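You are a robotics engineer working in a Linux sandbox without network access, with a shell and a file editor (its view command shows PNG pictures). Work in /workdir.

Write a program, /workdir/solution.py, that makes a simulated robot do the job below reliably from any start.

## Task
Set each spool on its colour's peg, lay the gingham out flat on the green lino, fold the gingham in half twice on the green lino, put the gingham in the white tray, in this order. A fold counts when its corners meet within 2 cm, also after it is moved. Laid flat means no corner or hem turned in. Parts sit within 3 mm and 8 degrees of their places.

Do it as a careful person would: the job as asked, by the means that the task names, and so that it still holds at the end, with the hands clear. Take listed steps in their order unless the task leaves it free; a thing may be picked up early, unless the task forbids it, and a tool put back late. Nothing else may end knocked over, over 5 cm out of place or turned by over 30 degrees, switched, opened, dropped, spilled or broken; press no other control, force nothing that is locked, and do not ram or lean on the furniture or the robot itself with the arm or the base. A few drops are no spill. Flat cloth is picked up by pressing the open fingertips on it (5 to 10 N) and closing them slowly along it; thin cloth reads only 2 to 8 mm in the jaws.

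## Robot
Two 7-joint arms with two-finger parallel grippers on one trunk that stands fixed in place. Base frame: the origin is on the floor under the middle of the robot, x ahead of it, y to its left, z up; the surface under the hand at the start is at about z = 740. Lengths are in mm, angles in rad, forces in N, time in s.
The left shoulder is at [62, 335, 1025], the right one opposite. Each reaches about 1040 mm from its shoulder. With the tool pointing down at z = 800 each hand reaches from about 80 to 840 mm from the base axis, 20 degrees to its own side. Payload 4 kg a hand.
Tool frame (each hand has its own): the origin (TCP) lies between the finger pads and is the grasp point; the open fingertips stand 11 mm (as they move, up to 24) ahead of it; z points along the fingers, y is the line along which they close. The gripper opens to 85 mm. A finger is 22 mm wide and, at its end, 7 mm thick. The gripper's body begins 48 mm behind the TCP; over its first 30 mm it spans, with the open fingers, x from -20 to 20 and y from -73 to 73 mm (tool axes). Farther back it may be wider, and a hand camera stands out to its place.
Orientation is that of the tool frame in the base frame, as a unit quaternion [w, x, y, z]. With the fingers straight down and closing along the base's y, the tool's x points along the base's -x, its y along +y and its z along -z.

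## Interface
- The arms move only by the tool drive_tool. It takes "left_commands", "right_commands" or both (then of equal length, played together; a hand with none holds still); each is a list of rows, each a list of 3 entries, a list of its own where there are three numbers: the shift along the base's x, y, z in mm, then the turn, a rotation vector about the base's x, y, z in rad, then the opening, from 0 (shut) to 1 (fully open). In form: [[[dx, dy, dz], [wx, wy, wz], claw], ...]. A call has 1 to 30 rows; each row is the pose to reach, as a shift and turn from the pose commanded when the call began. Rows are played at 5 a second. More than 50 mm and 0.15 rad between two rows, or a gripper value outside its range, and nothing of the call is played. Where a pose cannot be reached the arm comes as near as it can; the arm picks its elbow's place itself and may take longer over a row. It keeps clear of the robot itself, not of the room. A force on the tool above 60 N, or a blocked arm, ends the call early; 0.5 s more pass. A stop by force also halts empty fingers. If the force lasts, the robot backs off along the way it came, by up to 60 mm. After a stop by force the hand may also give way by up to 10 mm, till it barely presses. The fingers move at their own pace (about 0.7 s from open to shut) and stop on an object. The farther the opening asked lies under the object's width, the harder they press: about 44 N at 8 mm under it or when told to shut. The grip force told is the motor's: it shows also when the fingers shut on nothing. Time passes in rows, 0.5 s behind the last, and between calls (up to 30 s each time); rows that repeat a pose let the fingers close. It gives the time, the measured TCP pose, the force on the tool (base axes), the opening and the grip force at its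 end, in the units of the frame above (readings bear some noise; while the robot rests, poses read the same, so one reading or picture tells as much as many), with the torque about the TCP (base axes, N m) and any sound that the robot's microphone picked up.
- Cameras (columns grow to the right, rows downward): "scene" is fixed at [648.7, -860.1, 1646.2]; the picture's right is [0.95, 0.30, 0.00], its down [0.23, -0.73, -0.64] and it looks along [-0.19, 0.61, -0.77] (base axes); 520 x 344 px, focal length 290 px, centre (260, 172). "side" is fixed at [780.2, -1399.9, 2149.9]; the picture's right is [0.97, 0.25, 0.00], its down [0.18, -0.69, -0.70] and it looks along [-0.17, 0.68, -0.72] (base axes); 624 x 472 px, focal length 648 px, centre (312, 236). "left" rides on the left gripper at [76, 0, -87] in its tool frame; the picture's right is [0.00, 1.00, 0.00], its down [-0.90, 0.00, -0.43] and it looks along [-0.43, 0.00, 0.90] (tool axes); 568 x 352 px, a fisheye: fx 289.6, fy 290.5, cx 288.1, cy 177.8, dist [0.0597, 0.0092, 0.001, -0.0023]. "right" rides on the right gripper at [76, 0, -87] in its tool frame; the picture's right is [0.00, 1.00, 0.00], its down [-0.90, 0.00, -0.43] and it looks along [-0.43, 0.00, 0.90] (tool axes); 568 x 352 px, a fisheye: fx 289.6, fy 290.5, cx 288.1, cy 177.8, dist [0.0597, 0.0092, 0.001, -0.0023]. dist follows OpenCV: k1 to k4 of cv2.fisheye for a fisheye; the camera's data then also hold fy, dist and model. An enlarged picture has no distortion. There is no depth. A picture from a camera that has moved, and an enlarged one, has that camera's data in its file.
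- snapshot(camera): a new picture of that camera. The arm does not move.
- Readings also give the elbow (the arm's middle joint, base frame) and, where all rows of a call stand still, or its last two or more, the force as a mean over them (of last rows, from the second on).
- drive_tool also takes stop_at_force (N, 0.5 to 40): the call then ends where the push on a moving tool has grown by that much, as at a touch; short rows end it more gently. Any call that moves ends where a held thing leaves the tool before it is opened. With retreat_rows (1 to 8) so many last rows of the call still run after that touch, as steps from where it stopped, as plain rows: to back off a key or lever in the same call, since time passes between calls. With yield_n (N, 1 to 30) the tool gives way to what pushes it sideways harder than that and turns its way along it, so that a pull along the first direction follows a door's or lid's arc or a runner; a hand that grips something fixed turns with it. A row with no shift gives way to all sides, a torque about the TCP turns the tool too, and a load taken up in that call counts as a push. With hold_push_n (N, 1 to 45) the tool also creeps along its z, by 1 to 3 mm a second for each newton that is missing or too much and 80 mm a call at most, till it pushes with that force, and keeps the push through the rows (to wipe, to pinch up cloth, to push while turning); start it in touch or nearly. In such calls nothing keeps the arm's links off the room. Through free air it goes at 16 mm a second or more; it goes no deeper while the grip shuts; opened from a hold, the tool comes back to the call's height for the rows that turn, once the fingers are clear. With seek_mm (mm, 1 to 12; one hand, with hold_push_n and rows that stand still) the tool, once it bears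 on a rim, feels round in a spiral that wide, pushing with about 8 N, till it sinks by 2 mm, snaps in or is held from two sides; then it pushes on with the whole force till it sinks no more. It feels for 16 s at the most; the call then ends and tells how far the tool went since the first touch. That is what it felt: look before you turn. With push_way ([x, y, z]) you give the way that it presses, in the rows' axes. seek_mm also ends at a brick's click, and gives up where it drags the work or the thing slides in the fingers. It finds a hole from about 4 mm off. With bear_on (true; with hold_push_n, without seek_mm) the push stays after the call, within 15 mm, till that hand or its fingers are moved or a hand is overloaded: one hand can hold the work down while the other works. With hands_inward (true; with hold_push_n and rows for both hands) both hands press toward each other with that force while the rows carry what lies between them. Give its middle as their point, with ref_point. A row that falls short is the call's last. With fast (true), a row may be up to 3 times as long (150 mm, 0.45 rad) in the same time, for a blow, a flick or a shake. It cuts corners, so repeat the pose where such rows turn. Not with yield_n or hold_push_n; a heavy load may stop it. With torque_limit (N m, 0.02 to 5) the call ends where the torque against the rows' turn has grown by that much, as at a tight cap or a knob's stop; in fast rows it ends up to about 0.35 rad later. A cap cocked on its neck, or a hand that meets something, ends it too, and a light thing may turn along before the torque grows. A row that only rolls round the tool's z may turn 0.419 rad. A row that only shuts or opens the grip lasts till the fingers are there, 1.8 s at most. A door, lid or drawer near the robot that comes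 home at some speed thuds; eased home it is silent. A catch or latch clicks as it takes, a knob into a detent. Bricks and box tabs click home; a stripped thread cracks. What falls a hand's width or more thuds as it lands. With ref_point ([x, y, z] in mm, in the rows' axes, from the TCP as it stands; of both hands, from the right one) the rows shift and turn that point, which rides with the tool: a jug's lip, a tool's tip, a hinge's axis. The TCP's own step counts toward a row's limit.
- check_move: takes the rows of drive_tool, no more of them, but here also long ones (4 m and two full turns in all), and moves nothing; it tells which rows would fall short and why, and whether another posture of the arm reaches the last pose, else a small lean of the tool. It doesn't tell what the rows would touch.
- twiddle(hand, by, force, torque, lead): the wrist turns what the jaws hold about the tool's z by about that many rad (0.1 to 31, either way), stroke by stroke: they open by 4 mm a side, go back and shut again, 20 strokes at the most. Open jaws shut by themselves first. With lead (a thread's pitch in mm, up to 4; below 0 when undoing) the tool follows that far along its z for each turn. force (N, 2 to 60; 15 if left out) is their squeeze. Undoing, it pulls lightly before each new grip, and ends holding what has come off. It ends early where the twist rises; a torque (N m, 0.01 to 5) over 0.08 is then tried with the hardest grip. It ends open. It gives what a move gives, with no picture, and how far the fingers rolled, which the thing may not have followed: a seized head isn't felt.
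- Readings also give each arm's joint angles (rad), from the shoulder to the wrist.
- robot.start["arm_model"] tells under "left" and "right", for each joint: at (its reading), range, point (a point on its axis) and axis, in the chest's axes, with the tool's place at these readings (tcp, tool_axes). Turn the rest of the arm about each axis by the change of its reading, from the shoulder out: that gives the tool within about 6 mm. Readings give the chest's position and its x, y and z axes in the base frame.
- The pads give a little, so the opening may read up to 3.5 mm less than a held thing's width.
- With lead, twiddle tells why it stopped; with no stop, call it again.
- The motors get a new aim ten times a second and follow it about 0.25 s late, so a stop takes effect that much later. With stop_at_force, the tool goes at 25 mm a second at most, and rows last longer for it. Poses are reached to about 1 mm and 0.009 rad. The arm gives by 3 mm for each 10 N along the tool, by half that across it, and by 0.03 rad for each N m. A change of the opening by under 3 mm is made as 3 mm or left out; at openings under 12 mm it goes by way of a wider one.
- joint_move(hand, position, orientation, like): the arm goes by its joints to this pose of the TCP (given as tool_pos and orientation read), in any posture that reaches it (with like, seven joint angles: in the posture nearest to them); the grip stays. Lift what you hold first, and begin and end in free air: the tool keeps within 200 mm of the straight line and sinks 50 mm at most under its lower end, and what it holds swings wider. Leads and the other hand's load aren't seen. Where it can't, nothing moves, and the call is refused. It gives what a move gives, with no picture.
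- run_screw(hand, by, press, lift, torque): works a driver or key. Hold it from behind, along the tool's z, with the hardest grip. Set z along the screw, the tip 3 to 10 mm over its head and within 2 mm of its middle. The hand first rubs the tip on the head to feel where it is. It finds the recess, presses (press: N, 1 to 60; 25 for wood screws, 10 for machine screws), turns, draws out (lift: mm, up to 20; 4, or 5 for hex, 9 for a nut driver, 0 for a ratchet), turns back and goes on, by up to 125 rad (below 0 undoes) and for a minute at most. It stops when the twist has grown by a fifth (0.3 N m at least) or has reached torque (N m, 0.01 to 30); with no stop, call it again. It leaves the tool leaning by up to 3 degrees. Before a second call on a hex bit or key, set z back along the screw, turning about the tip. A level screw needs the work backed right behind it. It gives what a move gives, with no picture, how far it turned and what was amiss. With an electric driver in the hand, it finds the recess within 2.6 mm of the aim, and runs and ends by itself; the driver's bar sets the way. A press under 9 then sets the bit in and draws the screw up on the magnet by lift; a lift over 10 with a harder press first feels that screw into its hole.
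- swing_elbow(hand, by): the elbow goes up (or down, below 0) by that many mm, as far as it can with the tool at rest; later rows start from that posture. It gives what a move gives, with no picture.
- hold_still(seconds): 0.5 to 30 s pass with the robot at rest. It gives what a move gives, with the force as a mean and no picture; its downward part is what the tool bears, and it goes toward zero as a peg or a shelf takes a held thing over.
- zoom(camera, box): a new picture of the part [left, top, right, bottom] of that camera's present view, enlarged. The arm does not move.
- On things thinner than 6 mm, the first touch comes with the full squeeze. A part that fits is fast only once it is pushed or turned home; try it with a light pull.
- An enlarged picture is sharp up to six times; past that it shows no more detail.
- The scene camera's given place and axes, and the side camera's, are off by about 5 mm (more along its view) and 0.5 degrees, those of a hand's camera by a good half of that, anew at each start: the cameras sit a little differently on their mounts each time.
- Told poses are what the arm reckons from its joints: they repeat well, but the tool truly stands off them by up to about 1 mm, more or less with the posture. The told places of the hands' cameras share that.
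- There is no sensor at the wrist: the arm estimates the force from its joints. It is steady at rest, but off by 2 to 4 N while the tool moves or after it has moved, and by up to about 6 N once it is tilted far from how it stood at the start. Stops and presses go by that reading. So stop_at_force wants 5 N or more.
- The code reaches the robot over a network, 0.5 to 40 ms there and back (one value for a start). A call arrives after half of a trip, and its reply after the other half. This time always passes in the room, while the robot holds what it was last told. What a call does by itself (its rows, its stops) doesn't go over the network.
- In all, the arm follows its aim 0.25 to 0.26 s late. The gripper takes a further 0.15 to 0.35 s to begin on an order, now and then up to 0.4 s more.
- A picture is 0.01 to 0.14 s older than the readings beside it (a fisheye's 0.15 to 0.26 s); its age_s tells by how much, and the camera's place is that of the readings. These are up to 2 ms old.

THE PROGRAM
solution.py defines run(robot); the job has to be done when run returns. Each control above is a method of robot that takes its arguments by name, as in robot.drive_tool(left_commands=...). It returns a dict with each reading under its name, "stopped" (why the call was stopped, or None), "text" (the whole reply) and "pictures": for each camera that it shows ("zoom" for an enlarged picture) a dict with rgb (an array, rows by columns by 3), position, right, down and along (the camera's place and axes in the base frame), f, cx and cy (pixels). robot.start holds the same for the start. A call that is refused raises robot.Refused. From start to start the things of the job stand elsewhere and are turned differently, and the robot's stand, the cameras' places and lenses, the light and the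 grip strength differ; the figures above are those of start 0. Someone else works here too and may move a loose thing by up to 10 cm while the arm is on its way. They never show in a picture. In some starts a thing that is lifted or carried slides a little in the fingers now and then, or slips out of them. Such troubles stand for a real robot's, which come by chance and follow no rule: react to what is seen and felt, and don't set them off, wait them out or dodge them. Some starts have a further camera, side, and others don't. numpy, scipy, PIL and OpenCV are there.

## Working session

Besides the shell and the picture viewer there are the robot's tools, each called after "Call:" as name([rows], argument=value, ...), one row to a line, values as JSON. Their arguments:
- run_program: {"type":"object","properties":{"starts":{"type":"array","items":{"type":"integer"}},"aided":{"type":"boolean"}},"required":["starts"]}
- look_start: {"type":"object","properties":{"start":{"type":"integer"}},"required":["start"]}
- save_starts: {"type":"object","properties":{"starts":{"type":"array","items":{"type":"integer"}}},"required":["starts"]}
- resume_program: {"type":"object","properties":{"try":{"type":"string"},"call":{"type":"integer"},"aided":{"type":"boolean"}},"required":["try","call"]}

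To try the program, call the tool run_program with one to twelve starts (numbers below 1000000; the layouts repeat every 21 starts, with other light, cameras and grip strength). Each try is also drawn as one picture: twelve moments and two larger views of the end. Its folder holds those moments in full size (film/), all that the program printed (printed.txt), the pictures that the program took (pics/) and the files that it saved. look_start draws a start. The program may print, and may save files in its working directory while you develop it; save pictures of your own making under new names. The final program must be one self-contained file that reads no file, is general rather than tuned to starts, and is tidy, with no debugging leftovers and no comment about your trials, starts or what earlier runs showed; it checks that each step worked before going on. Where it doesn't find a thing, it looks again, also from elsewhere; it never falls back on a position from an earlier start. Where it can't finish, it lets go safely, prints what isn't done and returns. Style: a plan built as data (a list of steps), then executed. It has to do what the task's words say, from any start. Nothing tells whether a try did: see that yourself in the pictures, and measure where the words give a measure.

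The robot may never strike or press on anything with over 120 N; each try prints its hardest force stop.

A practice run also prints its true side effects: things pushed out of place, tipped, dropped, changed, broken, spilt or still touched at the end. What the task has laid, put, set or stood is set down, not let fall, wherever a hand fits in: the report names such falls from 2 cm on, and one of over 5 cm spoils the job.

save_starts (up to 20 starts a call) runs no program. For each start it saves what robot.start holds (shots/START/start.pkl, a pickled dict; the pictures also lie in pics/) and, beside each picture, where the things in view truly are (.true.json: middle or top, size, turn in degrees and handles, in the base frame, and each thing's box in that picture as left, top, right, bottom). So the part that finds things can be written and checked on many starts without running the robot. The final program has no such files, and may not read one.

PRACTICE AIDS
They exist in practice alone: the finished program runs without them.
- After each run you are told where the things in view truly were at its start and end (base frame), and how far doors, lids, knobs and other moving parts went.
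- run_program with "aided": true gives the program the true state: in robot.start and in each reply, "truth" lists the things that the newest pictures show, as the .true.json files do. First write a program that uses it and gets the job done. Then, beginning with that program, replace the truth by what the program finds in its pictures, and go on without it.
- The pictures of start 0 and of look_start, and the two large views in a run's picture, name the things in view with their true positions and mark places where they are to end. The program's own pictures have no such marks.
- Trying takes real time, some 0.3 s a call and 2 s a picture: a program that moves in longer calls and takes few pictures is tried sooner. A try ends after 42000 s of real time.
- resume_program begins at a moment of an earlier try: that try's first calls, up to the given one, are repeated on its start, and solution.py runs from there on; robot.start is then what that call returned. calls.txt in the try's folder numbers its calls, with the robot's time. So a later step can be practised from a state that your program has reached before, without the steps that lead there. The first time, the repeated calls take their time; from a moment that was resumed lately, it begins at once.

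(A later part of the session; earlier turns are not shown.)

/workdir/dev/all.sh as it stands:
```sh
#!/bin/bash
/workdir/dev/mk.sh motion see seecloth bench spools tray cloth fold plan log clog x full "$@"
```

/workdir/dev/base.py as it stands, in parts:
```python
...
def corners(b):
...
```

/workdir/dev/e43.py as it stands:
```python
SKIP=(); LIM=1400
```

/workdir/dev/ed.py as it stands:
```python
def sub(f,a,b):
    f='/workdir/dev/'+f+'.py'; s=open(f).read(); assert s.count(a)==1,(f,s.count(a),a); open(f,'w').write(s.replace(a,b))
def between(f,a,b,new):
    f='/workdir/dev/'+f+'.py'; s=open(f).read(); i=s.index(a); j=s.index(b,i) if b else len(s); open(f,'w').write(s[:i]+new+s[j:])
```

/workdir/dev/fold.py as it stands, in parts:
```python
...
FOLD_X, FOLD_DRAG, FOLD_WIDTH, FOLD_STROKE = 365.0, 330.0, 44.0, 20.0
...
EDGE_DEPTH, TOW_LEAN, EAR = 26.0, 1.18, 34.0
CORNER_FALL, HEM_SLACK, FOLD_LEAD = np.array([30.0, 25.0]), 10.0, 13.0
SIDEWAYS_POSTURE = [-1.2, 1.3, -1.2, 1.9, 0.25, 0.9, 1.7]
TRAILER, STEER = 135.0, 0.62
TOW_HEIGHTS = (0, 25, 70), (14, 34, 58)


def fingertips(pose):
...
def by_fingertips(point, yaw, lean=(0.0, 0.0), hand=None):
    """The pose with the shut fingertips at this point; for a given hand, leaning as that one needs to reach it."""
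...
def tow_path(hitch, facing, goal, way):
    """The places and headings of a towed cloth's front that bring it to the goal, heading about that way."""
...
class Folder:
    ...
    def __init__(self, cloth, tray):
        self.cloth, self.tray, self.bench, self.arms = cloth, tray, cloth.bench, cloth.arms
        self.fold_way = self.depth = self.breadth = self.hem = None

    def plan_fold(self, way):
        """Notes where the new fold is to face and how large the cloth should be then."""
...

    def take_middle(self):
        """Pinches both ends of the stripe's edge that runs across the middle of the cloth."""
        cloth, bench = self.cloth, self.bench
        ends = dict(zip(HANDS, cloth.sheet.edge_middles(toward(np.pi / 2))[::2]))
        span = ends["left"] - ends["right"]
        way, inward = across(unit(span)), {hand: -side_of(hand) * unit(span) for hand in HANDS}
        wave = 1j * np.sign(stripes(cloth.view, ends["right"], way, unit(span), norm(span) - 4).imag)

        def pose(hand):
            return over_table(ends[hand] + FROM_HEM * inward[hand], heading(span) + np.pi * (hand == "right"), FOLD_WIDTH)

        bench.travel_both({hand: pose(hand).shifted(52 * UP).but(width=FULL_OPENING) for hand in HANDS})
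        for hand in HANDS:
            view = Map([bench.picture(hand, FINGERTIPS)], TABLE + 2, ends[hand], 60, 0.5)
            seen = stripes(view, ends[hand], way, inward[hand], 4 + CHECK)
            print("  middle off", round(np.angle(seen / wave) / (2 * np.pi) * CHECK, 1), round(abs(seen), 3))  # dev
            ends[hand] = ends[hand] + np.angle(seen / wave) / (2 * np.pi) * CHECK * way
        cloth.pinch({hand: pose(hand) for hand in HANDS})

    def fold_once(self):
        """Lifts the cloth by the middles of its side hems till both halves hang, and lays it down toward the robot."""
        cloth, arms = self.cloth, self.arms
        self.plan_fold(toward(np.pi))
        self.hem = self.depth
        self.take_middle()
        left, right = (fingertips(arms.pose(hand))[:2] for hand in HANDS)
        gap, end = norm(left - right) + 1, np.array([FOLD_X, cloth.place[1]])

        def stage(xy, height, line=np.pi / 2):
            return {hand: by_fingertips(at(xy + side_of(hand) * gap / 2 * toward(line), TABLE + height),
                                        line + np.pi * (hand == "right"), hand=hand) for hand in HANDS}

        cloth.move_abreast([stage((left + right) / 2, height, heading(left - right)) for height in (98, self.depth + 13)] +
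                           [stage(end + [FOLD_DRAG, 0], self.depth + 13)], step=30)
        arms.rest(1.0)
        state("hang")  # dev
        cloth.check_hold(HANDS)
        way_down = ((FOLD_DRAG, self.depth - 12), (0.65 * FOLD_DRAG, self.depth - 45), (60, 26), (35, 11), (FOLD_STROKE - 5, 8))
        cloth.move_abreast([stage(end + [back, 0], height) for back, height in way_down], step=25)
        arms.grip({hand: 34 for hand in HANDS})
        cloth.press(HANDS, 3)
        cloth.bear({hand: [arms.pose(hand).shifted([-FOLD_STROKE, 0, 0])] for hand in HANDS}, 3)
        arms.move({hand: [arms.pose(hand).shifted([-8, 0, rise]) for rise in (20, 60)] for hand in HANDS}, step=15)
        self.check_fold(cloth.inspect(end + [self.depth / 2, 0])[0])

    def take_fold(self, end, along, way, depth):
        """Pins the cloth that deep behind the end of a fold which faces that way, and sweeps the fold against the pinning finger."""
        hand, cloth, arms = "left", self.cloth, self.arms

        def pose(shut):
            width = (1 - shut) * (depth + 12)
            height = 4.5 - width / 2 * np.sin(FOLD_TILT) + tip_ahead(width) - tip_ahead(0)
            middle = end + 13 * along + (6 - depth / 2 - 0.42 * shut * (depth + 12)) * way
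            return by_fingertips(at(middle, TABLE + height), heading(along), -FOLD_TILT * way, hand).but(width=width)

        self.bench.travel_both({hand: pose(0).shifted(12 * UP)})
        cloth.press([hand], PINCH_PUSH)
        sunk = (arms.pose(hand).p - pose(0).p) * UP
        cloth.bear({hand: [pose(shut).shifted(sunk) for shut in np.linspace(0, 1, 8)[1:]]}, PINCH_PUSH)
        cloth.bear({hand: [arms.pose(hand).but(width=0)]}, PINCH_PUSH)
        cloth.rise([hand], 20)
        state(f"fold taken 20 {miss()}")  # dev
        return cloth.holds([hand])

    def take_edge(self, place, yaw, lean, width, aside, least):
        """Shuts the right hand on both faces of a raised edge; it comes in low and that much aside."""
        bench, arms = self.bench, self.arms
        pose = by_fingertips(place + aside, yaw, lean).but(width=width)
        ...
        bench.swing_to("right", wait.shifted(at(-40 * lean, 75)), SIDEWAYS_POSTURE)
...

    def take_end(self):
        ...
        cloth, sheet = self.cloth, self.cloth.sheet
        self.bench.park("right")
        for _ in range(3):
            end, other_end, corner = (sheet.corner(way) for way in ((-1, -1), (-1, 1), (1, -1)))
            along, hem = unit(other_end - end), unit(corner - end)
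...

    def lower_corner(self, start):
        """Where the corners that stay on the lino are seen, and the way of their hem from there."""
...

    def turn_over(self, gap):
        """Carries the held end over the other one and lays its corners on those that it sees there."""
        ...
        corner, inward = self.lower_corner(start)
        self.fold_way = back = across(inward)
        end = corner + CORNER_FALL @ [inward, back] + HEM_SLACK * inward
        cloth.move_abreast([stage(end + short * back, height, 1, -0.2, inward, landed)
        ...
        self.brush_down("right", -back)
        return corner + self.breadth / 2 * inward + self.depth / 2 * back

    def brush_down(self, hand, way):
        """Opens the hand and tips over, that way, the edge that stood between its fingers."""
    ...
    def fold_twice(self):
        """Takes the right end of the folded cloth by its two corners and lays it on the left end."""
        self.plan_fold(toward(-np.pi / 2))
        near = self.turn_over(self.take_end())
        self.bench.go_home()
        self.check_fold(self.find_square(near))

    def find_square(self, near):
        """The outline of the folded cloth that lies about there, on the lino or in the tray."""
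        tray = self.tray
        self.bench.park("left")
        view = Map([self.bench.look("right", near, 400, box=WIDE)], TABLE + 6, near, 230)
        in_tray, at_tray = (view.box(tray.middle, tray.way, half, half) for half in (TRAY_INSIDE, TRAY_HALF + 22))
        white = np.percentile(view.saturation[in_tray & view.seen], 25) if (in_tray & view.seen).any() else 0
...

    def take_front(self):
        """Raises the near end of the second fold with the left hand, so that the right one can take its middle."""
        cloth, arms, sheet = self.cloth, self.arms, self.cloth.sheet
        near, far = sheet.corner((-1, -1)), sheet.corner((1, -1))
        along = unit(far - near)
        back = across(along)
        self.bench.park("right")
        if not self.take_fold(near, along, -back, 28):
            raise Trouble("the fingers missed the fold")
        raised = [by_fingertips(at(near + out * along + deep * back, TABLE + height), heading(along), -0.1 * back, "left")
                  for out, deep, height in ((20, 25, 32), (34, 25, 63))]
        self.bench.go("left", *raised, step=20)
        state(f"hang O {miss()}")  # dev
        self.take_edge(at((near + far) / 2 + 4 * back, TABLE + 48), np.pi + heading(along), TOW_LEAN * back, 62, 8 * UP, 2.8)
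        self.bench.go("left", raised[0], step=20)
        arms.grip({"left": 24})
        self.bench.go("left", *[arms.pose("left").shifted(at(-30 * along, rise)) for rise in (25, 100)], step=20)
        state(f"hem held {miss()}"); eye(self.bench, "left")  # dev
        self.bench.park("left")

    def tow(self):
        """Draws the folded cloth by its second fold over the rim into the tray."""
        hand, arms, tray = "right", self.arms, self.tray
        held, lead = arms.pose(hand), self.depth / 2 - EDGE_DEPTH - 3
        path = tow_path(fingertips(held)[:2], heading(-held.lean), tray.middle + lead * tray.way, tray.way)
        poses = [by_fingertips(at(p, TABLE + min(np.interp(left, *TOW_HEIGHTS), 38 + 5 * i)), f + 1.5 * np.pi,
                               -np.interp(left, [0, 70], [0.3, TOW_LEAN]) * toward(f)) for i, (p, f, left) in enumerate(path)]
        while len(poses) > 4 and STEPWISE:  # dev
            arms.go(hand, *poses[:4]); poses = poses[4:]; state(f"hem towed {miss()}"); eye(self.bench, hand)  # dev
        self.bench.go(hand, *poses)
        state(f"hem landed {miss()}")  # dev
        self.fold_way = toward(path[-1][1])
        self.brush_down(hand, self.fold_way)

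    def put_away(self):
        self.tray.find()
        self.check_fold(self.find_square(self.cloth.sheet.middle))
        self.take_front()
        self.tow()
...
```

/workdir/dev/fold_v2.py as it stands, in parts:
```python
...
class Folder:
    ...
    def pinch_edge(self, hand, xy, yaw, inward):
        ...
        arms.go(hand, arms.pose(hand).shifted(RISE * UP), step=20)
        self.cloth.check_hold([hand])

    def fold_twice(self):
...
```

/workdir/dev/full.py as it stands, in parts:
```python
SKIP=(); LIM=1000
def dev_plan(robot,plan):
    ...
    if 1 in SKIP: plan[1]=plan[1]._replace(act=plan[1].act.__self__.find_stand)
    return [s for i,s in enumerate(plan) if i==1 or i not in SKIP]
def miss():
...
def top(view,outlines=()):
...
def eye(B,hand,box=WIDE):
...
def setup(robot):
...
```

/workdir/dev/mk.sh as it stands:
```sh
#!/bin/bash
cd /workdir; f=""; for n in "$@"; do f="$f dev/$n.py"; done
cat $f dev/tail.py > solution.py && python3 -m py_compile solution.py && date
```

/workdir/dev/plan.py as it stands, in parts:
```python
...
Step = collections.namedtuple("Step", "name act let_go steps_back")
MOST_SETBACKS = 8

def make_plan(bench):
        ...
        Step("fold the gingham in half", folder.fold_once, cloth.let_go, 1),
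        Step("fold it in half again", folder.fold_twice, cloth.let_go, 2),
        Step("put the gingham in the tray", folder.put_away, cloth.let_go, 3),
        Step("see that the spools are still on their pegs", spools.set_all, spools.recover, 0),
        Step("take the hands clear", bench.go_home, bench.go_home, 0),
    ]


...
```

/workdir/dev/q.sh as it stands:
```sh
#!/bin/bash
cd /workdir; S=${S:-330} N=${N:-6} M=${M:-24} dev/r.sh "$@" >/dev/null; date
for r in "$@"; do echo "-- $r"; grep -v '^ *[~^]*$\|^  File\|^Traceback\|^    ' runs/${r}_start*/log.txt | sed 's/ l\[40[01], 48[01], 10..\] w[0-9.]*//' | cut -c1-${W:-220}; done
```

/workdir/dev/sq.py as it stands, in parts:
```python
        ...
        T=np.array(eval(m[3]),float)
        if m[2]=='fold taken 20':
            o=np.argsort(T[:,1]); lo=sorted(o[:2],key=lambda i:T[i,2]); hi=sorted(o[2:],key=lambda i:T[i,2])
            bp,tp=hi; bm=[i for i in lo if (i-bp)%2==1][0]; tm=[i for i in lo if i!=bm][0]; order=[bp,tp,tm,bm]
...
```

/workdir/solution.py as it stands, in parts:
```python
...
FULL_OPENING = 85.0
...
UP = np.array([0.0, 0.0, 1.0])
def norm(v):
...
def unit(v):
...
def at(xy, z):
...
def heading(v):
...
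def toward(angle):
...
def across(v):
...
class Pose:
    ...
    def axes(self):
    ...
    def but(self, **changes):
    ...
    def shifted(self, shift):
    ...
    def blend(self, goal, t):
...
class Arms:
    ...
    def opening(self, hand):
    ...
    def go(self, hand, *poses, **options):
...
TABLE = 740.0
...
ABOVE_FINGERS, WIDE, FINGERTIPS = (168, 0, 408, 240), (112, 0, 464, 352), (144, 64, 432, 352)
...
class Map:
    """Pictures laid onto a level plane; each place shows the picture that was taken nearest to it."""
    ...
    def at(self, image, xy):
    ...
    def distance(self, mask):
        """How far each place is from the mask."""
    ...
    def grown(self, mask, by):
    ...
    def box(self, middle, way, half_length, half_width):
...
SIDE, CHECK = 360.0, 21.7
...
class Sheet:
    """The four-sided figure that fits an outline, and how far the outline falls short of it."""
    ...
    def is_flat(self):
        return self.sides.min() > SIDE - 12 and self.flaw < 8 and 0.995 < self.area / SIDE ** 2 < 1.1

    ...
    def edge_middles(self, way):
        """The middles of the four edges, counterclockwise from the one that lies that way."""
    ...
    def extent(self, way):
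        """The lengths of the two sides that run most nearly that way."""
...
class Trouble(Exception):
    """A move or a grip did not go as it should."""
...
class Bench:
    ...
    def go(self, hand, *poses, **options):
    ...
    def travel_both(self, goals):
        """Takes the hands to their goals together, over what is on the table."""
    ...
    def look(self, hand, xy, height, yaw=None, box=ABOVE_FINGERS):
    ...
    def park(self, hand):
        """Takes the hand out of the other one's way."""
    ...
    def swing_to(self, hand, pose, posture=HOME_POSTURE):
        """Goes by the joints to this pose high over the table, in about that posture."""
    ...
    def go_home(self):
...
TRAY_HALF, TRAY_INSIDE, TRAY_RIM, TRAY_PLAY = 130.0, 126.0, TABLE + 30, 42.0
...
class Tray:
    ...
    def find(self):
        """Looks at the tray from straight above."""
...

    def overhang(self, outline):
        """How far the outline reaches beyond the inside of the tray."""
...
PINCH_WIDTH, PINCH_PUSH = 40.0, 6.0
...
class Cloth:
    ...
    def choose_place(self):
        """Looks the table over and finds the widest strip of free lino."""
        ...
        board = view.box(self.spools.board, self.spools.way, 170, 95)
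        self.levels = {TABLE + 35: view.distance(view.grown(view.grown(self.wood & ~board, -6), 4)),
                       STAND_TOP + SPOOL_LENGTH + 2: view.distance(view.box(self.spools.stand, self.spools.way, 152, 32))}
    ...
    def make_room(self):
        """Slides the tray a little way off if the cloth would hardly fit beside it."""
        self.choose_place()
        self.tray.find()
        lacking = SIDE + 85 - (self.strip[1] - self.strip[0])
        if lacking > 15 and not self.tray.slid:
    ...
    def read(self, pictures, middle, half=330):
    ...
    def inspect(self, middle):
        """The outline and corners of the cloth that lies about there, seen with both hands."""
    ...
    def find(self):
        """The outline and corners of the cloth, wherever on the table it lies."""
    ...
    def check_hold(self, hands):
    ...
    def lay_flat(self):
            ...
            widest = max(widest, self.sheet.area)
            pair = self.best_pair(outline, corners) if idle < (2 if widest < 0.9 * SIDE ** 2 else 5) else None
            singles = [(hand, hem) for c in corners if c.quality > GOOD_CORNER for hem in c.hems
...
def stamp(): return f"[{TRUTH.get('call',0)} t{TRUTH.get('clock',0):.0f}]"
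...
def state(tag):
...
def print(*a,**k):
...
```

View /workdir/view/m.png

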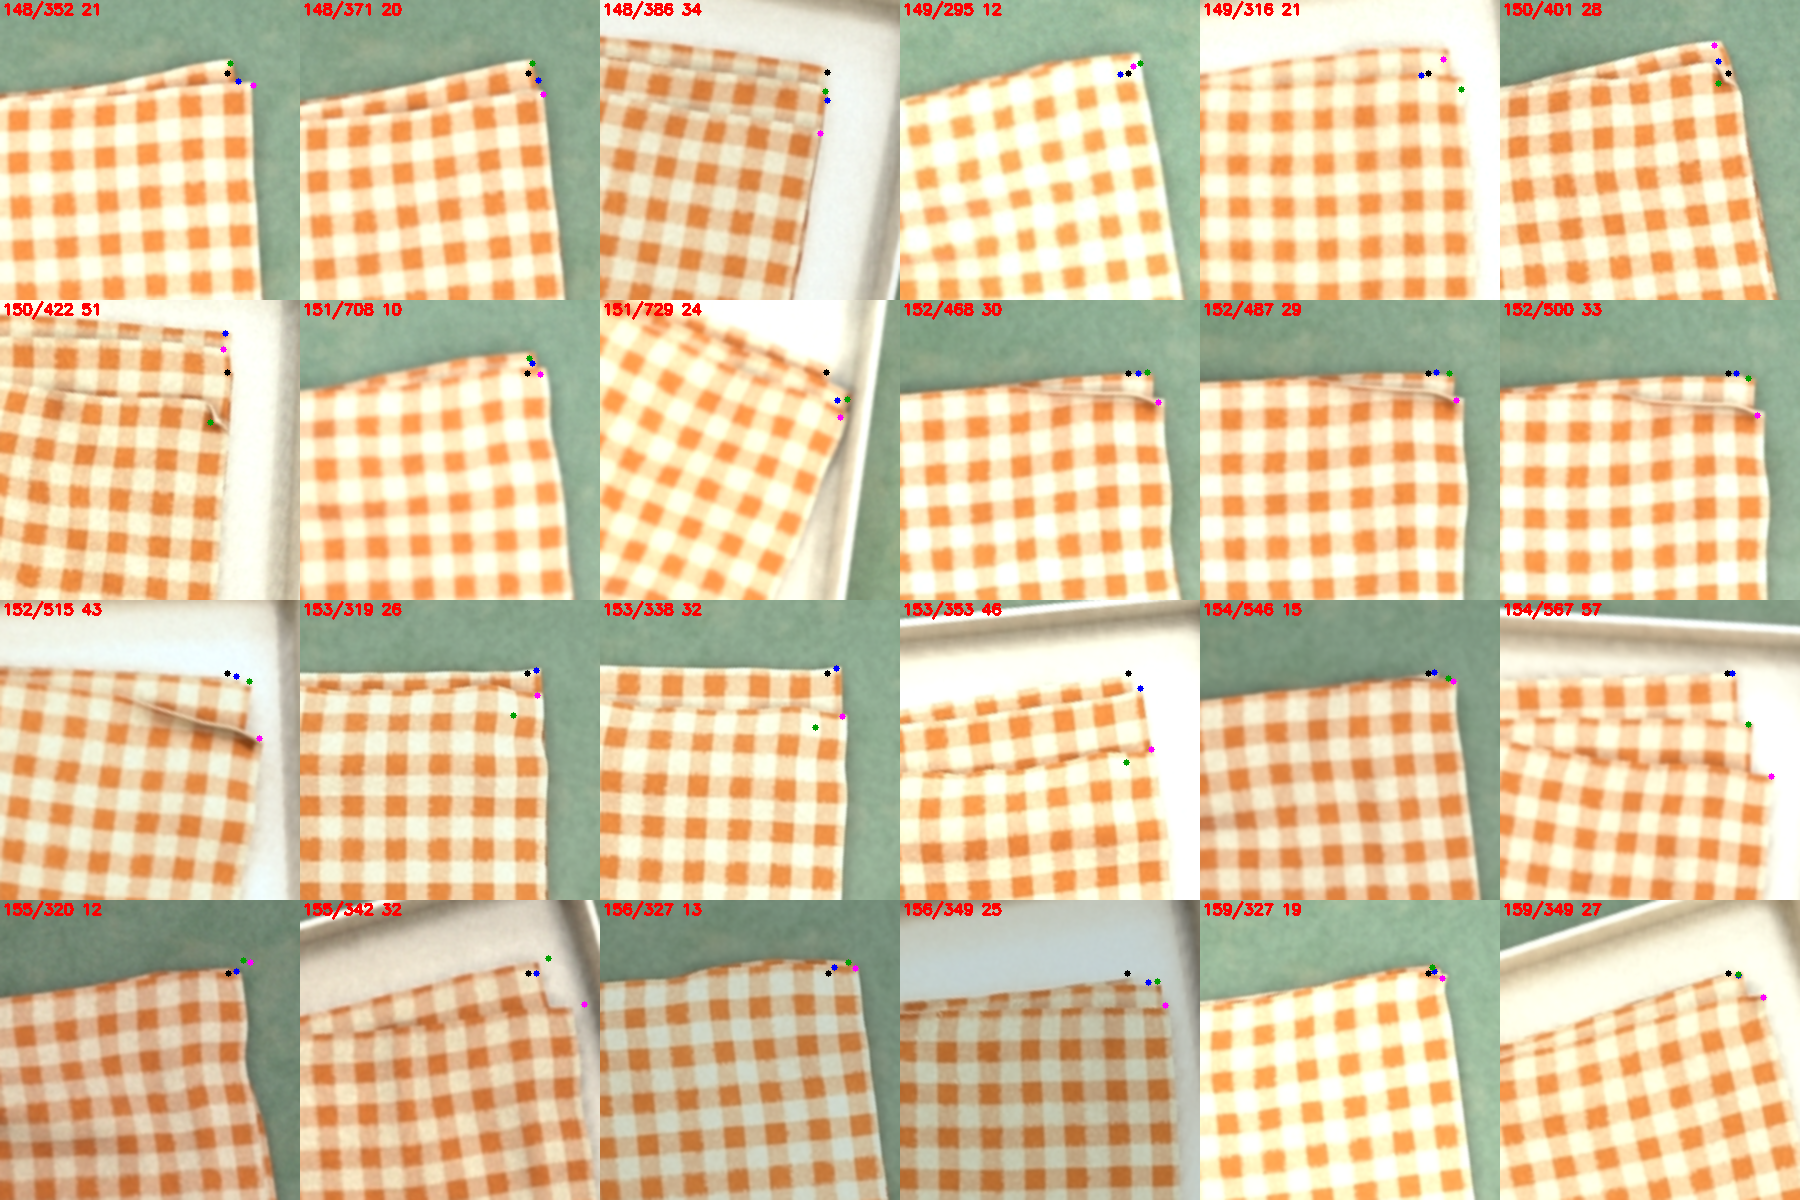

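```bash
cd /workdir && cp dev/fold.py dev/fold_v10.py && python3 - <<'E'
exec(open('dev/ed.py').read())
between('fold','        self.fold_way = self.depth = self.breadth = self.hem = None','    def take_middle','''        self.half = self.near = self.facing = None

    def check_fold(self, outline, size):
        """Layers that do not lie on each other make the outline larger than it should be."""
        self.cloth.sheet = sheet = Sheet(outline)
        excess = np.array([sheet.extent(way) for way in (across(self.facing), self.facing)]) - size[:, None]
        self.near = sheet.middle
        state(f"FOLD u {excess[0]} v {excess[1]} flaw {sheet.flaw:.1f} miss {miss()}")  # dev
        if abs(excess).max() > 16 or sheet.flaw > 18:
            raise Trouble("the corners do not meet")

    def check_strip(self):
        self.check_fold(self.cloth.inspect(self.near)[0], self.half * [1, 2])

    def check_square(self):
        """Checks the twice folded cloth, and that it lies either in the tray or well clear of it."""
        self.tray.find()
        outline = self.find_square()
        self.check_fold(outline, self.half)
        closeup(self)  # dev
        if not self.tray.holds(outline) and self.tray.beyond(outline).min() < 85:
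            raise Trouble("the gingham lies on or against the tray's rim")

    def check_tray(self):
        self.check_square()
        if not self.tray.holds(self.cloth.sheet.corners):
            raise Trouble("the gingham is not inside the tray")

''')
sub('fold','''        self.plan_fold(toward(np.pi))
        self.hem = self.depth
''','''        self.half = np.array([cloth.sheet.extent(way).mean() / 2 for way in np.eye(2)])
        drop = self.half[0]
''')
sub('fold','(98, self.depth + 13)','(98, drop + 13)')
sub('fold','0], self.depth + 13)','0], drop + 13)')
sub('fold','(FOLD_DRAG, self.depth - 12), (0.65 * FOLD_DRAG, self.depth - 45)','(FOLD_DRAG, drop - 12), (0.65 * FOLD_DRAG, drop - 45)')
sub('fold','''        self.check_fold(cloth.inspect(end + [self.depth / 2, 0])[0])
''','''        self.near, self.facing = end + [drop / 2, 0], toward(-np.pi / 2)
''')
sub('fold','''        self.bench.travel_both({hand: pose(0).shifted(12 * UP)})
''','''        self.bench.park("right")
        self.bench.travel_both({hand: pose(0).shifted(12 * UP)})
''')
sub('fold','''        return cloth.holds([hand])
''','''        cloth.check_hold([hand])
''')
between('fold','    def take_edge(','    def lower_corner','''    def take_edge(self, raised, grip, aside, least):
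        """Raises an edge through those poses of the left hand and shuts the right one on its faces, coming in that much aside."""
        bench, arms = self.bench, self.arms
        raised = [arms.pose("left").shifted(-12 * UP)] + raised
        bench.go("left", *raised[1:], step=20)
        state(f"K seen {miss()}")  # dev
        wait, close, inside = (grip.shifted(aside + deep * grip.axes[:, 2] + rise * UP) for deep, rise in ((-90, 25), (-28, 3), (EDGE_DEPTH, 0)))
        bench.swing_to("right", wait.shifted(at(-40 * grip.lean, 75)), SIDEWAYS_POSTURE)
        print("  joints", arms.last["right_joint angles"])  # dev
        self.cloth.check_hold(["left"])
        bench.go("right", wait, close, step=25)
        bench.go("right", inside, step=15)
        eye(bench, "right")  # dev
        arms.go("right", *[inside.blend(inside.shifted(-aside).but(width=14), t) for t in (0.25, 0.5, 0.75, 1)])
        arms.grip({"right": 0})
        state("pinched K"); eye(bench, "right")  # dev
        if arms.opening("right") < least:
            bench.go("right", inside, close, wait, step=15)
            bench.go("left", *raised[::-1], step=20)
            arms.grip({"left": PINCH_WIDTH})
            raise Trouble("not all the layers are in the fingers")

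    def take_end(self):
        """Raises the right end's hems by the fold till they run straight up from their corners, and takes them near those."""
        end, other_end, corner = (self.cloth.sheet.corner(way) for way in ((-1, -1), (-1, 1), (1, -1)))
        along, hem = unit(other_end - end), unit(corner - end)
        self.take_fold(end, along, across(along), 20)
        corner, reach = at(end + self.half[0] * hem, TABLE + 4), self.half[0] - 13
        ways = [unit(at(inward * along - np.cos(slope) * hem, np.sin(slope))) for slope, inward in ((0.35, 0.14), (0.65, 0.23), (0.97, 0.35))]
        grip = by_fingertips(corner + EAR * ways[-1] - at(4 * (along + hem), 0), np.pi + heading(along), 0.98 * along)
        self.take_edge([by_fingertips(corner + reach * way, np.pi / 2, (0.25, -0.25), "left") for way in ways],
                       grip.but(width=FULL_OPENING), at(-14 * hem, 0), 1.9)
        return reach - EAR - 3

''')
sub('fold','''        self.fold_way = back = across(inward)
''','''        self.facing = back = across(inward)
''')
sub('fold','''        return corner + self.breadth / 2 * inward + self.depth / 2 * back
''','''        self.near = corner + self.half @ [inward, back] / 2
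''')
between('fold','        self.plan_fold(toward(-np.pi / 2))','        in_tray, at_tray','''        self.turn_over(self.take_end())
        self.bench.go_home()

    def find_square(self):
        """The outline of the folded cloth, on the lino or in the tray."""
        tray = self.tray
        view = Map([self.bench.look("right", self.near, 400, box=WIDE)], TABLE + 6, self.near, 230)
''')
between('fold','    def take_front',None,'''    def take_front(self):
        """Raises the near end of the second fold with the left hand, so that the right one can take its middle."""
        arms = self.arms
        near, far = (self.cloth.sheet.corner(self.facing + side * across(self.facing)) for side in (-1, 1))
        along = unit(far - near)
        back = across(along)
        self.take_fold(near, along, -back, 28)
        raised = [by_fingertips(at(near + out * along + 25 * back, TABLE + height), heading(along), -0.1 * back, "left")
                  for out, height in ((20, 32), (34, 63))]
        grip = by_fingertips(at((near + far) / 2 + 4 * back, TABLE + 48), np.pi + heading(along), TOW_LEAN * back)
        self.take_edge(raised, grip.but(width=62), 8 * UP, 2.6)
        self.bench.go("left", raised[0], step=20)
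        arms.grip({"left": 24})
        self.bench.go("left", *[arms.pose("left").shifted(at(-30 * along, rise)) for rise in (25, 100)], step=20)
        state(f"hem held {miss()}")  # dev
        self.bench.park("left")

    def tow(self):
        """Draws the held cloth over the rim into the tray."""
        hand, arms, tray = "right", self.arms, self.tray
        held, lead = arms.pose(hand), self.half[1] / 2 - EDGE_DEPTH - 3
        path = tow_path(fingertips(held)[:2], heading(-held.lean), tray.middle + lead * tray.way, tray.way)
        arms.go(hand, *[by_fingertips(at(p, TABLE + min(np.interp(left, (0, 25, 70), (14, 34, 58)), 42 + 5 * i)), facing + 1.5 * np.pi,
                                      -np.interp(left, (0, 70, 250), (0.3, 1, TOW_LEAN)) * toward(facing))
                        for i, (p, facing, left) in enumerate(path)])
        state(f"hem landed {miss()}")  # dev
        self.facing = -unit(arms.pose(hand).lean)
        self.near = fingertips(arms.pose(hand))[:2] - lead * self.facing
        if norm(self.near - tray.middle) > 25:
            raise Trouble("the gingham stayed behind")
        self.brush_down(hand, self.facing)

    def put_away(self):
        if not self.tray.holds(self.cloth.sheet.corners):
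            self.take_front()
            self.tow()
            self.bench.go_home()
''')
sub('fold','TOW_HEIGHTS = (0, 25, 70), (14, 34, 58)\n','')
sub('fold','''        outline = self.find_square()
        self.check_fold(outline, self.half)
        closeup(self)  # dev
        if not self.tray.holds(outline) and self.tray.beyond(outline).min() < 85:
''','''        self.check_fold(self.find_square(), self.half)
        closeup(self)  # dev
        sheet = self.cloth.sheet
        if not self.tray.holds(sheet.corners) and self.tray.beyond(sheet.edge_middles(self.facing)).min() < 95:
''')
between('tray','    def overhang',None,'''    def beyond(self, places):
        """How far each of these places lies beyond the inside of the tray."""
        return abs((places - self.middle) @ np.array([self.way, across(self.way)]).T).max(1) - TRAY_INSIDE

    def holds(self, places):
        return self.beyond(places).max() < 6
''')
between('plan','        Step("fold it in half again"','        Step("see that the spools','''        Step("make sure of the first fold", folder.check_strip, cloth.let_go, 2),
        Step("fold it in half again", folder.fold_twice, cloth.let_go, 1),
        Step("make sure of the second fold", folder.check_square, cloth.let_go, 4),
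        Step("put the gingham in the tray", folder.put_away, cloth.let_go, 1),
        Step("make sure that it lies folded in the tray", folder.check_tray, cloth.let_go, 6),
''')
sub('plan','see that the spools','make sure that the spools')
sub('plan','MOST_SETBACKS = 8','MOST_SETBACKS = 12')
sub('cloth','''        self.levels = {TABLE + 35: view.distance(view.grown(view.grown(self.wood & ~board, -6), 4)),''','''        floors = board | view.box(self.tray.middle, self.tray.way, TRAY_INSIDE, TRAY_INSIDE)
        things = view.grown(view.grown(self.wood & ~board, -6), 4) & ~view.grown(floors, -4)
        self.levels = {TABLE + 35: view.distance(things),''')
sub('cloth','''        self.choose_place()
        self.tray.find()
        lacking''','''        self.tray.find()
        self.choose_place()
        lacking''')
sub('cloth','SIDE ** 2 else 5)','SIDE ** 2 else 3)')
sub('seecloth','''        return self.sides.min() > SIDE - 12 and self.flaw < 8 and''','''        skew = np.ptp(np.linalg.norm(self.corners[:2] - self.corners[2:], axis=1))
        return self.sides.min() > SIDE - 12 and self.flaw < 8 and skew < 15 and''')
E
cat >> dev/full.py <<'E'
def closeup(F):
    K=F.cloth.sheet.corner(across(F.facing)-F.facing); p=F.bench.look('right',(3*K+F.near)/4,230); top(Map([p],TABLE+8,(3*K+F.near)/4,80,.5)); state('CLOSE')
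AGAIN=0
def again():
    if AGAIN: print(stamp(),'JOB DONE',miss()); raise Trouble('again')
E
python3 - <<'E'
exec(open('/workdir/dev/ed.py').read())
sub('full','''    return [s for i,s in enumerate(plan) if i==1 or i not in SKIP]''','''    return [s for i,s in enumerate(plan) if i==1 or i not in SKIP]+[Step('again',again,B.go_home,9)]''')
E
echo "SKIP=(); LIM=1150; AGAIN=1" > dev/e43.py; dev/all.sh e43; python3 -m pyflakes solution.py 2>/dev/null | head; grep -n "self.depth\|self.breadth\|fold_way\|self.hem\b\|plan_fold\|overhang" dev/{fold,tray,cloth,plan}.py; sed -n '/^def make_plan/,/^def run/p' dev/plan.py
```

```text
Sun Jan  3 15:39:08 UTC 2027
def make_plan(bench):
    spools, tray = Spools(bench), Tray(bench)
    cloth = Cloth(bench, spools, tray)
    folder = Folder(cloth, tray)
    return [
        Step("look the table over", bench.get_ready, bench.go_home, 0),
        Step("set each spool on its peg", spools.set_all, spools.recover, 0),
        Step("make room on the lino", cloth.make_room, cloth.let_go, 0),
        Step("lay the gingham out flat", cloth.lay_flat, cloth.let_go, 0),
        Step("fold the gingham in half", folder.fold_once, cloth.let_go, 1),
        Step("make sure of the first fold", folder.check_strip, cloth.let_go, 2),
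        Step("fold it in half again", folder.fold_twice, cloth.let_go, 1),
        Step("make sure of the second fold", folder.check_square, cloth.let_go, 4),
        Step("put the gingham in the tray", folder.put_away, cloth.let_go, 1),
        Step("make sure that it lies folded in the tray", folder.check_tray, cloth.let_go, 6),
        Step("make sure that the spools are still on their pegs", spools.set_all, spools.recover, 0),
        Step("take the hands clear", bench.go_home, bench.go_home, 0),
    ]


def run(robot):
```

```bash
cd /workdir && cat > dev/e87.py <<'E'
def run(robot):
    B,C,F,A=setup(robot); F.half,F.near,F.facing=np.array([187.,177]),np.array([440.,-47]),toward(-np.pi/2)
    F.check_strip(); F.fold_twice(); F.check_square(); F.put_away(); F.check_tray(); print('OK')
E
dev/all.sh e87
```

```text
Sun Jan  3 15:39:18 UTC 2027
```

Call:
resume_program(try="214_start8", call=165, aided=true)

```text
start 8: the program ran to its end; ended at 473 s after 78 calls; force stops 0; side effects: none; picture: runs/236_start8/film.png
truly, at the start (base frame, mm): red linen spool middle [493.0, 207.0, 769.0], turned -90.0 degrees; green linen spool middle [641.0, 231.0, 769.0], turned -14.0 degrees; blue linen spool middle [373.0, 207.0, 769.0], turned -90.0 degrees; yellow linen spool middle [433.0, 207.0, 769.0], turned -90.0 degrees; black linen spool middle [553.0, 207.0, 769.0], turned -90.0 degrees; gingham middle [778.0, 235.0, 759.0], its own corners [[781.0, 200.0, 742.0], [794.0, 108.0, 756.0], [798.0, 100.0, 763.0], [672.0, 289.0, 741.0]], 27% lying open; green lino top [590.0, -85.0, 740.0], turned -90.0 degrees; fabric tray top [476.0, -430.0, 744.0], turned -73.0 degrees; thread stand middle [493.0, 295.0, 772.0], turned -90.0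 degrees; thread board middle [493.0, 255.0, 744.0], turned -90.0 degrees; white tray middle [476.0, -430.0, 755.0], turned -73.0 degrees; yellow painting t-shirt middle [766.0, -410.0, 775.0], its own corners (two of the hem, then the upper outer ends) [[847.0, -415.0, 742.0], [771.0, -433.0, 741.0], [750.0, -312.0, 741.0], [827.0, -483.0, 743.0]], the middle of its top edge [674.0, -357.0, 742.0], 17% lying open
truly, at the end (base frame, mm): red linen spool middle [493.0, 207.0, 769.0], turned -90.0 degrees; green linen spool middle [672.0, 236.0, 754.0], turned -90.0 degrees; blue linen spool middle [373.0, 207.0, 769.0], turned -90.0 degrees; yellow linen spool middle [433.0, 207.0, 769.0], turned -90.0 degrees; black linen spool middle [553.0, 207.0, 769.0], turned -90.0 degrees; gingham middle [477.0, -444.0, 749.0], its own corners [[524.0, -337.0, 745.0], [527.0, -330.0, 749.0], [518.0, -323.0, 745.0], [529.0, -339.0, 747.0]], 25% lying open; green lino top [590.0, -85.0, 740.0], turned -90.0 degrees; fabric tray top [476.0, -430.0, 744.0], turned -73.0 degrees; white tray middle [476.0, -430.0, 755.0], turned -73.0 degrees; yellow painting t-shirt middle [766.0, -410.0, 775.0], its own corners (two of the hem, then the upper outer ends) [[847.0, -415.0, 742.0], [771.0, -433.0, 741.0], [750.0, -312.0, 741.0], [827.0, -483.0, 743.0]], the middle of its top edge [674.0, -357.0, 742.0], 17% lying open; wing nut middle [627.0, -620.0, 751.0], turned -10.0 degrees; black collar middle [595.0, -665.0, 746.0], turned -90.0 degrees; thread stand middle [493.0, 295.0, 772.0], turned -90.0 degrees; wing nut middle [692.0, -620.0, 751.0], turned 7.0 degrees; black collar middle [660.0, -665.0, 746.0], turned -90.0 degrees; thread board middle [493.0, 255.0, 744.0], turned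 -90.0 degrees
```

```bash
cd /workdir && dev/q.sh 236; python3 dev/sq.py runs/236_start8
```

```text
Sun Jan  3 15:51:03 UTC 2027
-- 236
[6 t332] see [([345, 123], 0.83, 186), ([346, -225], 0.79, 186), ([537, -232], 0.79, 2), ([536, 132], 0.51, 6)] 0.51
[6 t332] FOLD u [5.8 3.7] v [-6.3  9.4] flaw 8.2 miss [4, 10, 352, 355, 359, 362] [[531, 129, 742], [532, -230, 741], [535, -233, 742], [535, 122, 748]] 0.51
[12 t345] fold taken 20 [6, 10, 351, 355, 358, 362] l[365, -211, 780] w2.8 [[531, 129, 742], [532, -229, 741], [536, -233, 742], [535, 122, 748]] 0.5
[13 t347] K seen [6, 10, 352, 355, 359, 362] l[440, -165, 902] w2.8 [[531, 129, 742], [529, -230, 744], [533, -233, 747], [535, 122, 748]] 0.38
  joints [-1.068, 1.031, -0.96, 1.51, -0.155, 1.239, 1.936]
[19 t359] pinched K l[440, -166, 901] w2.8 r[516, -222, 770] w2.4 [[530, 127, 742], [526, -229, 741], [529, -233, 747], [534, 119, 748]] 0.37
[21 t363] hem level l[369, -202, 907] w2.8 r[520, -213, 906] w2.4 [[533, 53, 742], [552, -205, 893], [550, -206, 898], [537, 46, 749]] 0.37
[24 t369] K+ seen [540.8  54.6] q 0.46 from start [ 23.8 226.2] inward 2.7 l[372, -26, 858] w3.2 r[520, -22, 858] w2.4 [[533, 53, 742], [551, -22, 843], [549, -19, 847], [537, 46, 748]] 0.26
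[25 t371] laid [5, 11, 21, 23, 31, 32] [502.2  27.2 753.2] l[366, 35, 776] w2.8 r[502, 32, 777] w2.4 [[532, 55, 741], [535, 35, 765], [532, 37, 768], [537, 48, 748]] 0.24
[40 t402] FOLD u [11.8  4.4] v [10.9  8.5] flaw 6.8 miss [5, 7, 8, 8, 10, 13] [[538, 55, 741], [543, 52, 746], [538, 61, 744], [543, 49, 742]] 0.25
[43 t406] CLOSE [[538, 55, 741], [543, 52, 746], [538, 61, 744], [543, 49, 742]] 0.25
[50 t421] fold taken 20 [6, 7, 8, 9, 10, 14] l[368, -103, 783] w4.0 [[540, 55, 741], [545, 52, 746], [540, 61, 744], [545, 48, 742]] 0.24
[51 t423] K seen [6, 7, 7, 8, 10, 13] l[389, -96, 827] w3.6 [[535, 55, 741], [540, 53, 746], [535, 61, 744], [540, 49, 742]] 0.22
  joints [-0.885, 0.885, -0.586, 1.782, -0.646, 1.223, 0.813]
[57 t434] pinched K l[389, -96, 826] w3.6 r[455, -117, 788] w3.2 [[529, 48, 741], [534, 46, 746], [529, 53, 744], [535, 41, 742]] 0.22
[61 t439] hem held [6, 7, 7, 9, 9, 14] l[345, -96, 897] w23.6 r[456, -117, 788] w3.2 [[529, 48, 741], [534, 47, 746], [529, 54, 743], [535, 41, 742]] 0.22
[64 t453] hem landed [6, 10, 10, 11, 15, 19] r[498, -495, 780] w3.2 [[525, -337, 745], [528, -328, 749], [520, -323, 745], [530, -339, 747]] 0.22
[75 t470] FOLD u [4.4 6. ] v [6.  1.7] flaw 8.6 miss [6, 9, 9, 12, 15, 20] [[524, -337, 745], [527, -330, 749], [518, -323, 745], [529, -339, 747]] 0.25
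[78 t473] CLOSE [[524, -337, 745], [527, -330, 749], [518, -323, 745], [529, -339, 747]] 0.25
OK
== runs/236_start8
 strip T+-B+ [ 4 -7  6]  T- -B- [ 4 -4  1]
   K seen T- -B- [ 4 -3  3]
   pinched K T- -B- [ 3 -4  6]
   hem level T- -B- [-2 -1  5]
   K+ seen T- -B- [-2  3  4]
   laid [ T- -B- [-3  2  3]
   40 turn   0 T+(5,-6,z2) T-(0,6,z4) B-(5,-3,z6)
 strip T+-B+ [0 6 3]  T- -B- [0 4 4]
   K seen T- -B- [0 4 4]
   pinched K T- -B- [-1  5  4]
   75 turn  25 T+(1,15,z5) T-(6,5,z9) B-(4,-4,z7)
```

View /workdir/view/m.png

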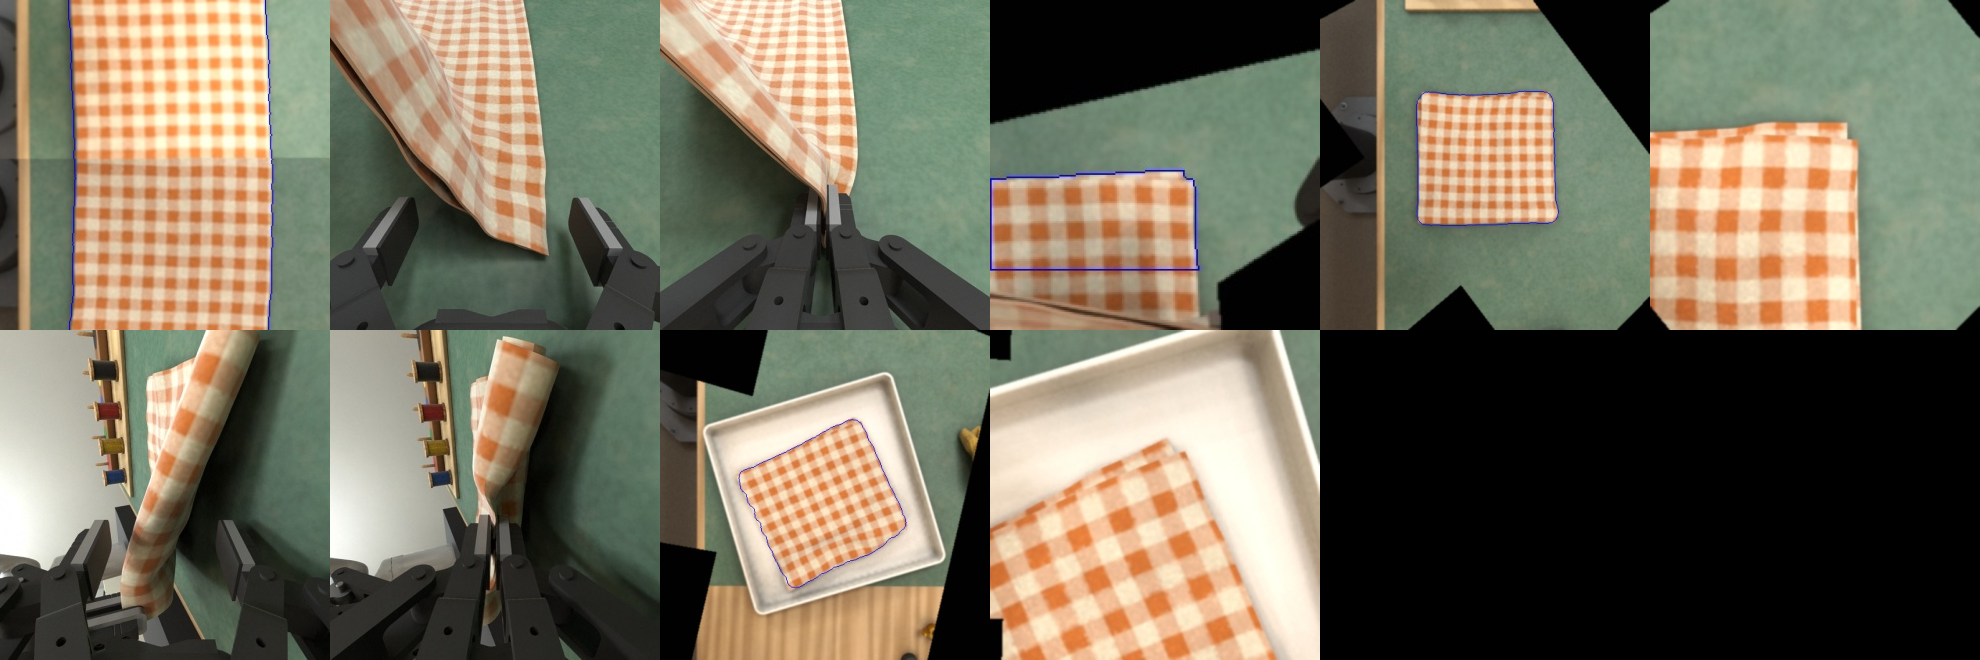

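```bash
cd /workdir && sed -i 's/np.array(\[30.0, 25.0\])/np.array([30.0, 29.0])/' dev/fold.py && python3 - <<'E'
s=open('/workdir/dev/sq.py').read()
s=s.replace("""        if m[2]=='fold taken 20':
""","""        small=np.ptp(T[:,1])<100
        if m[2]=='FOLD' and not small: continue
        if m[2]!='FOLD' and m[2]!='laid [' and small: continue
        if m[2] in('K seen','hem level','K+ seen'): continue
        if m[2]=='fold taken 20':
""")
open('/workdir/dev/sq.py','w').write(s)
E
dev/all.sh e43
```

```text
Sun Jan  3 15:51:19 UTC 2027
```

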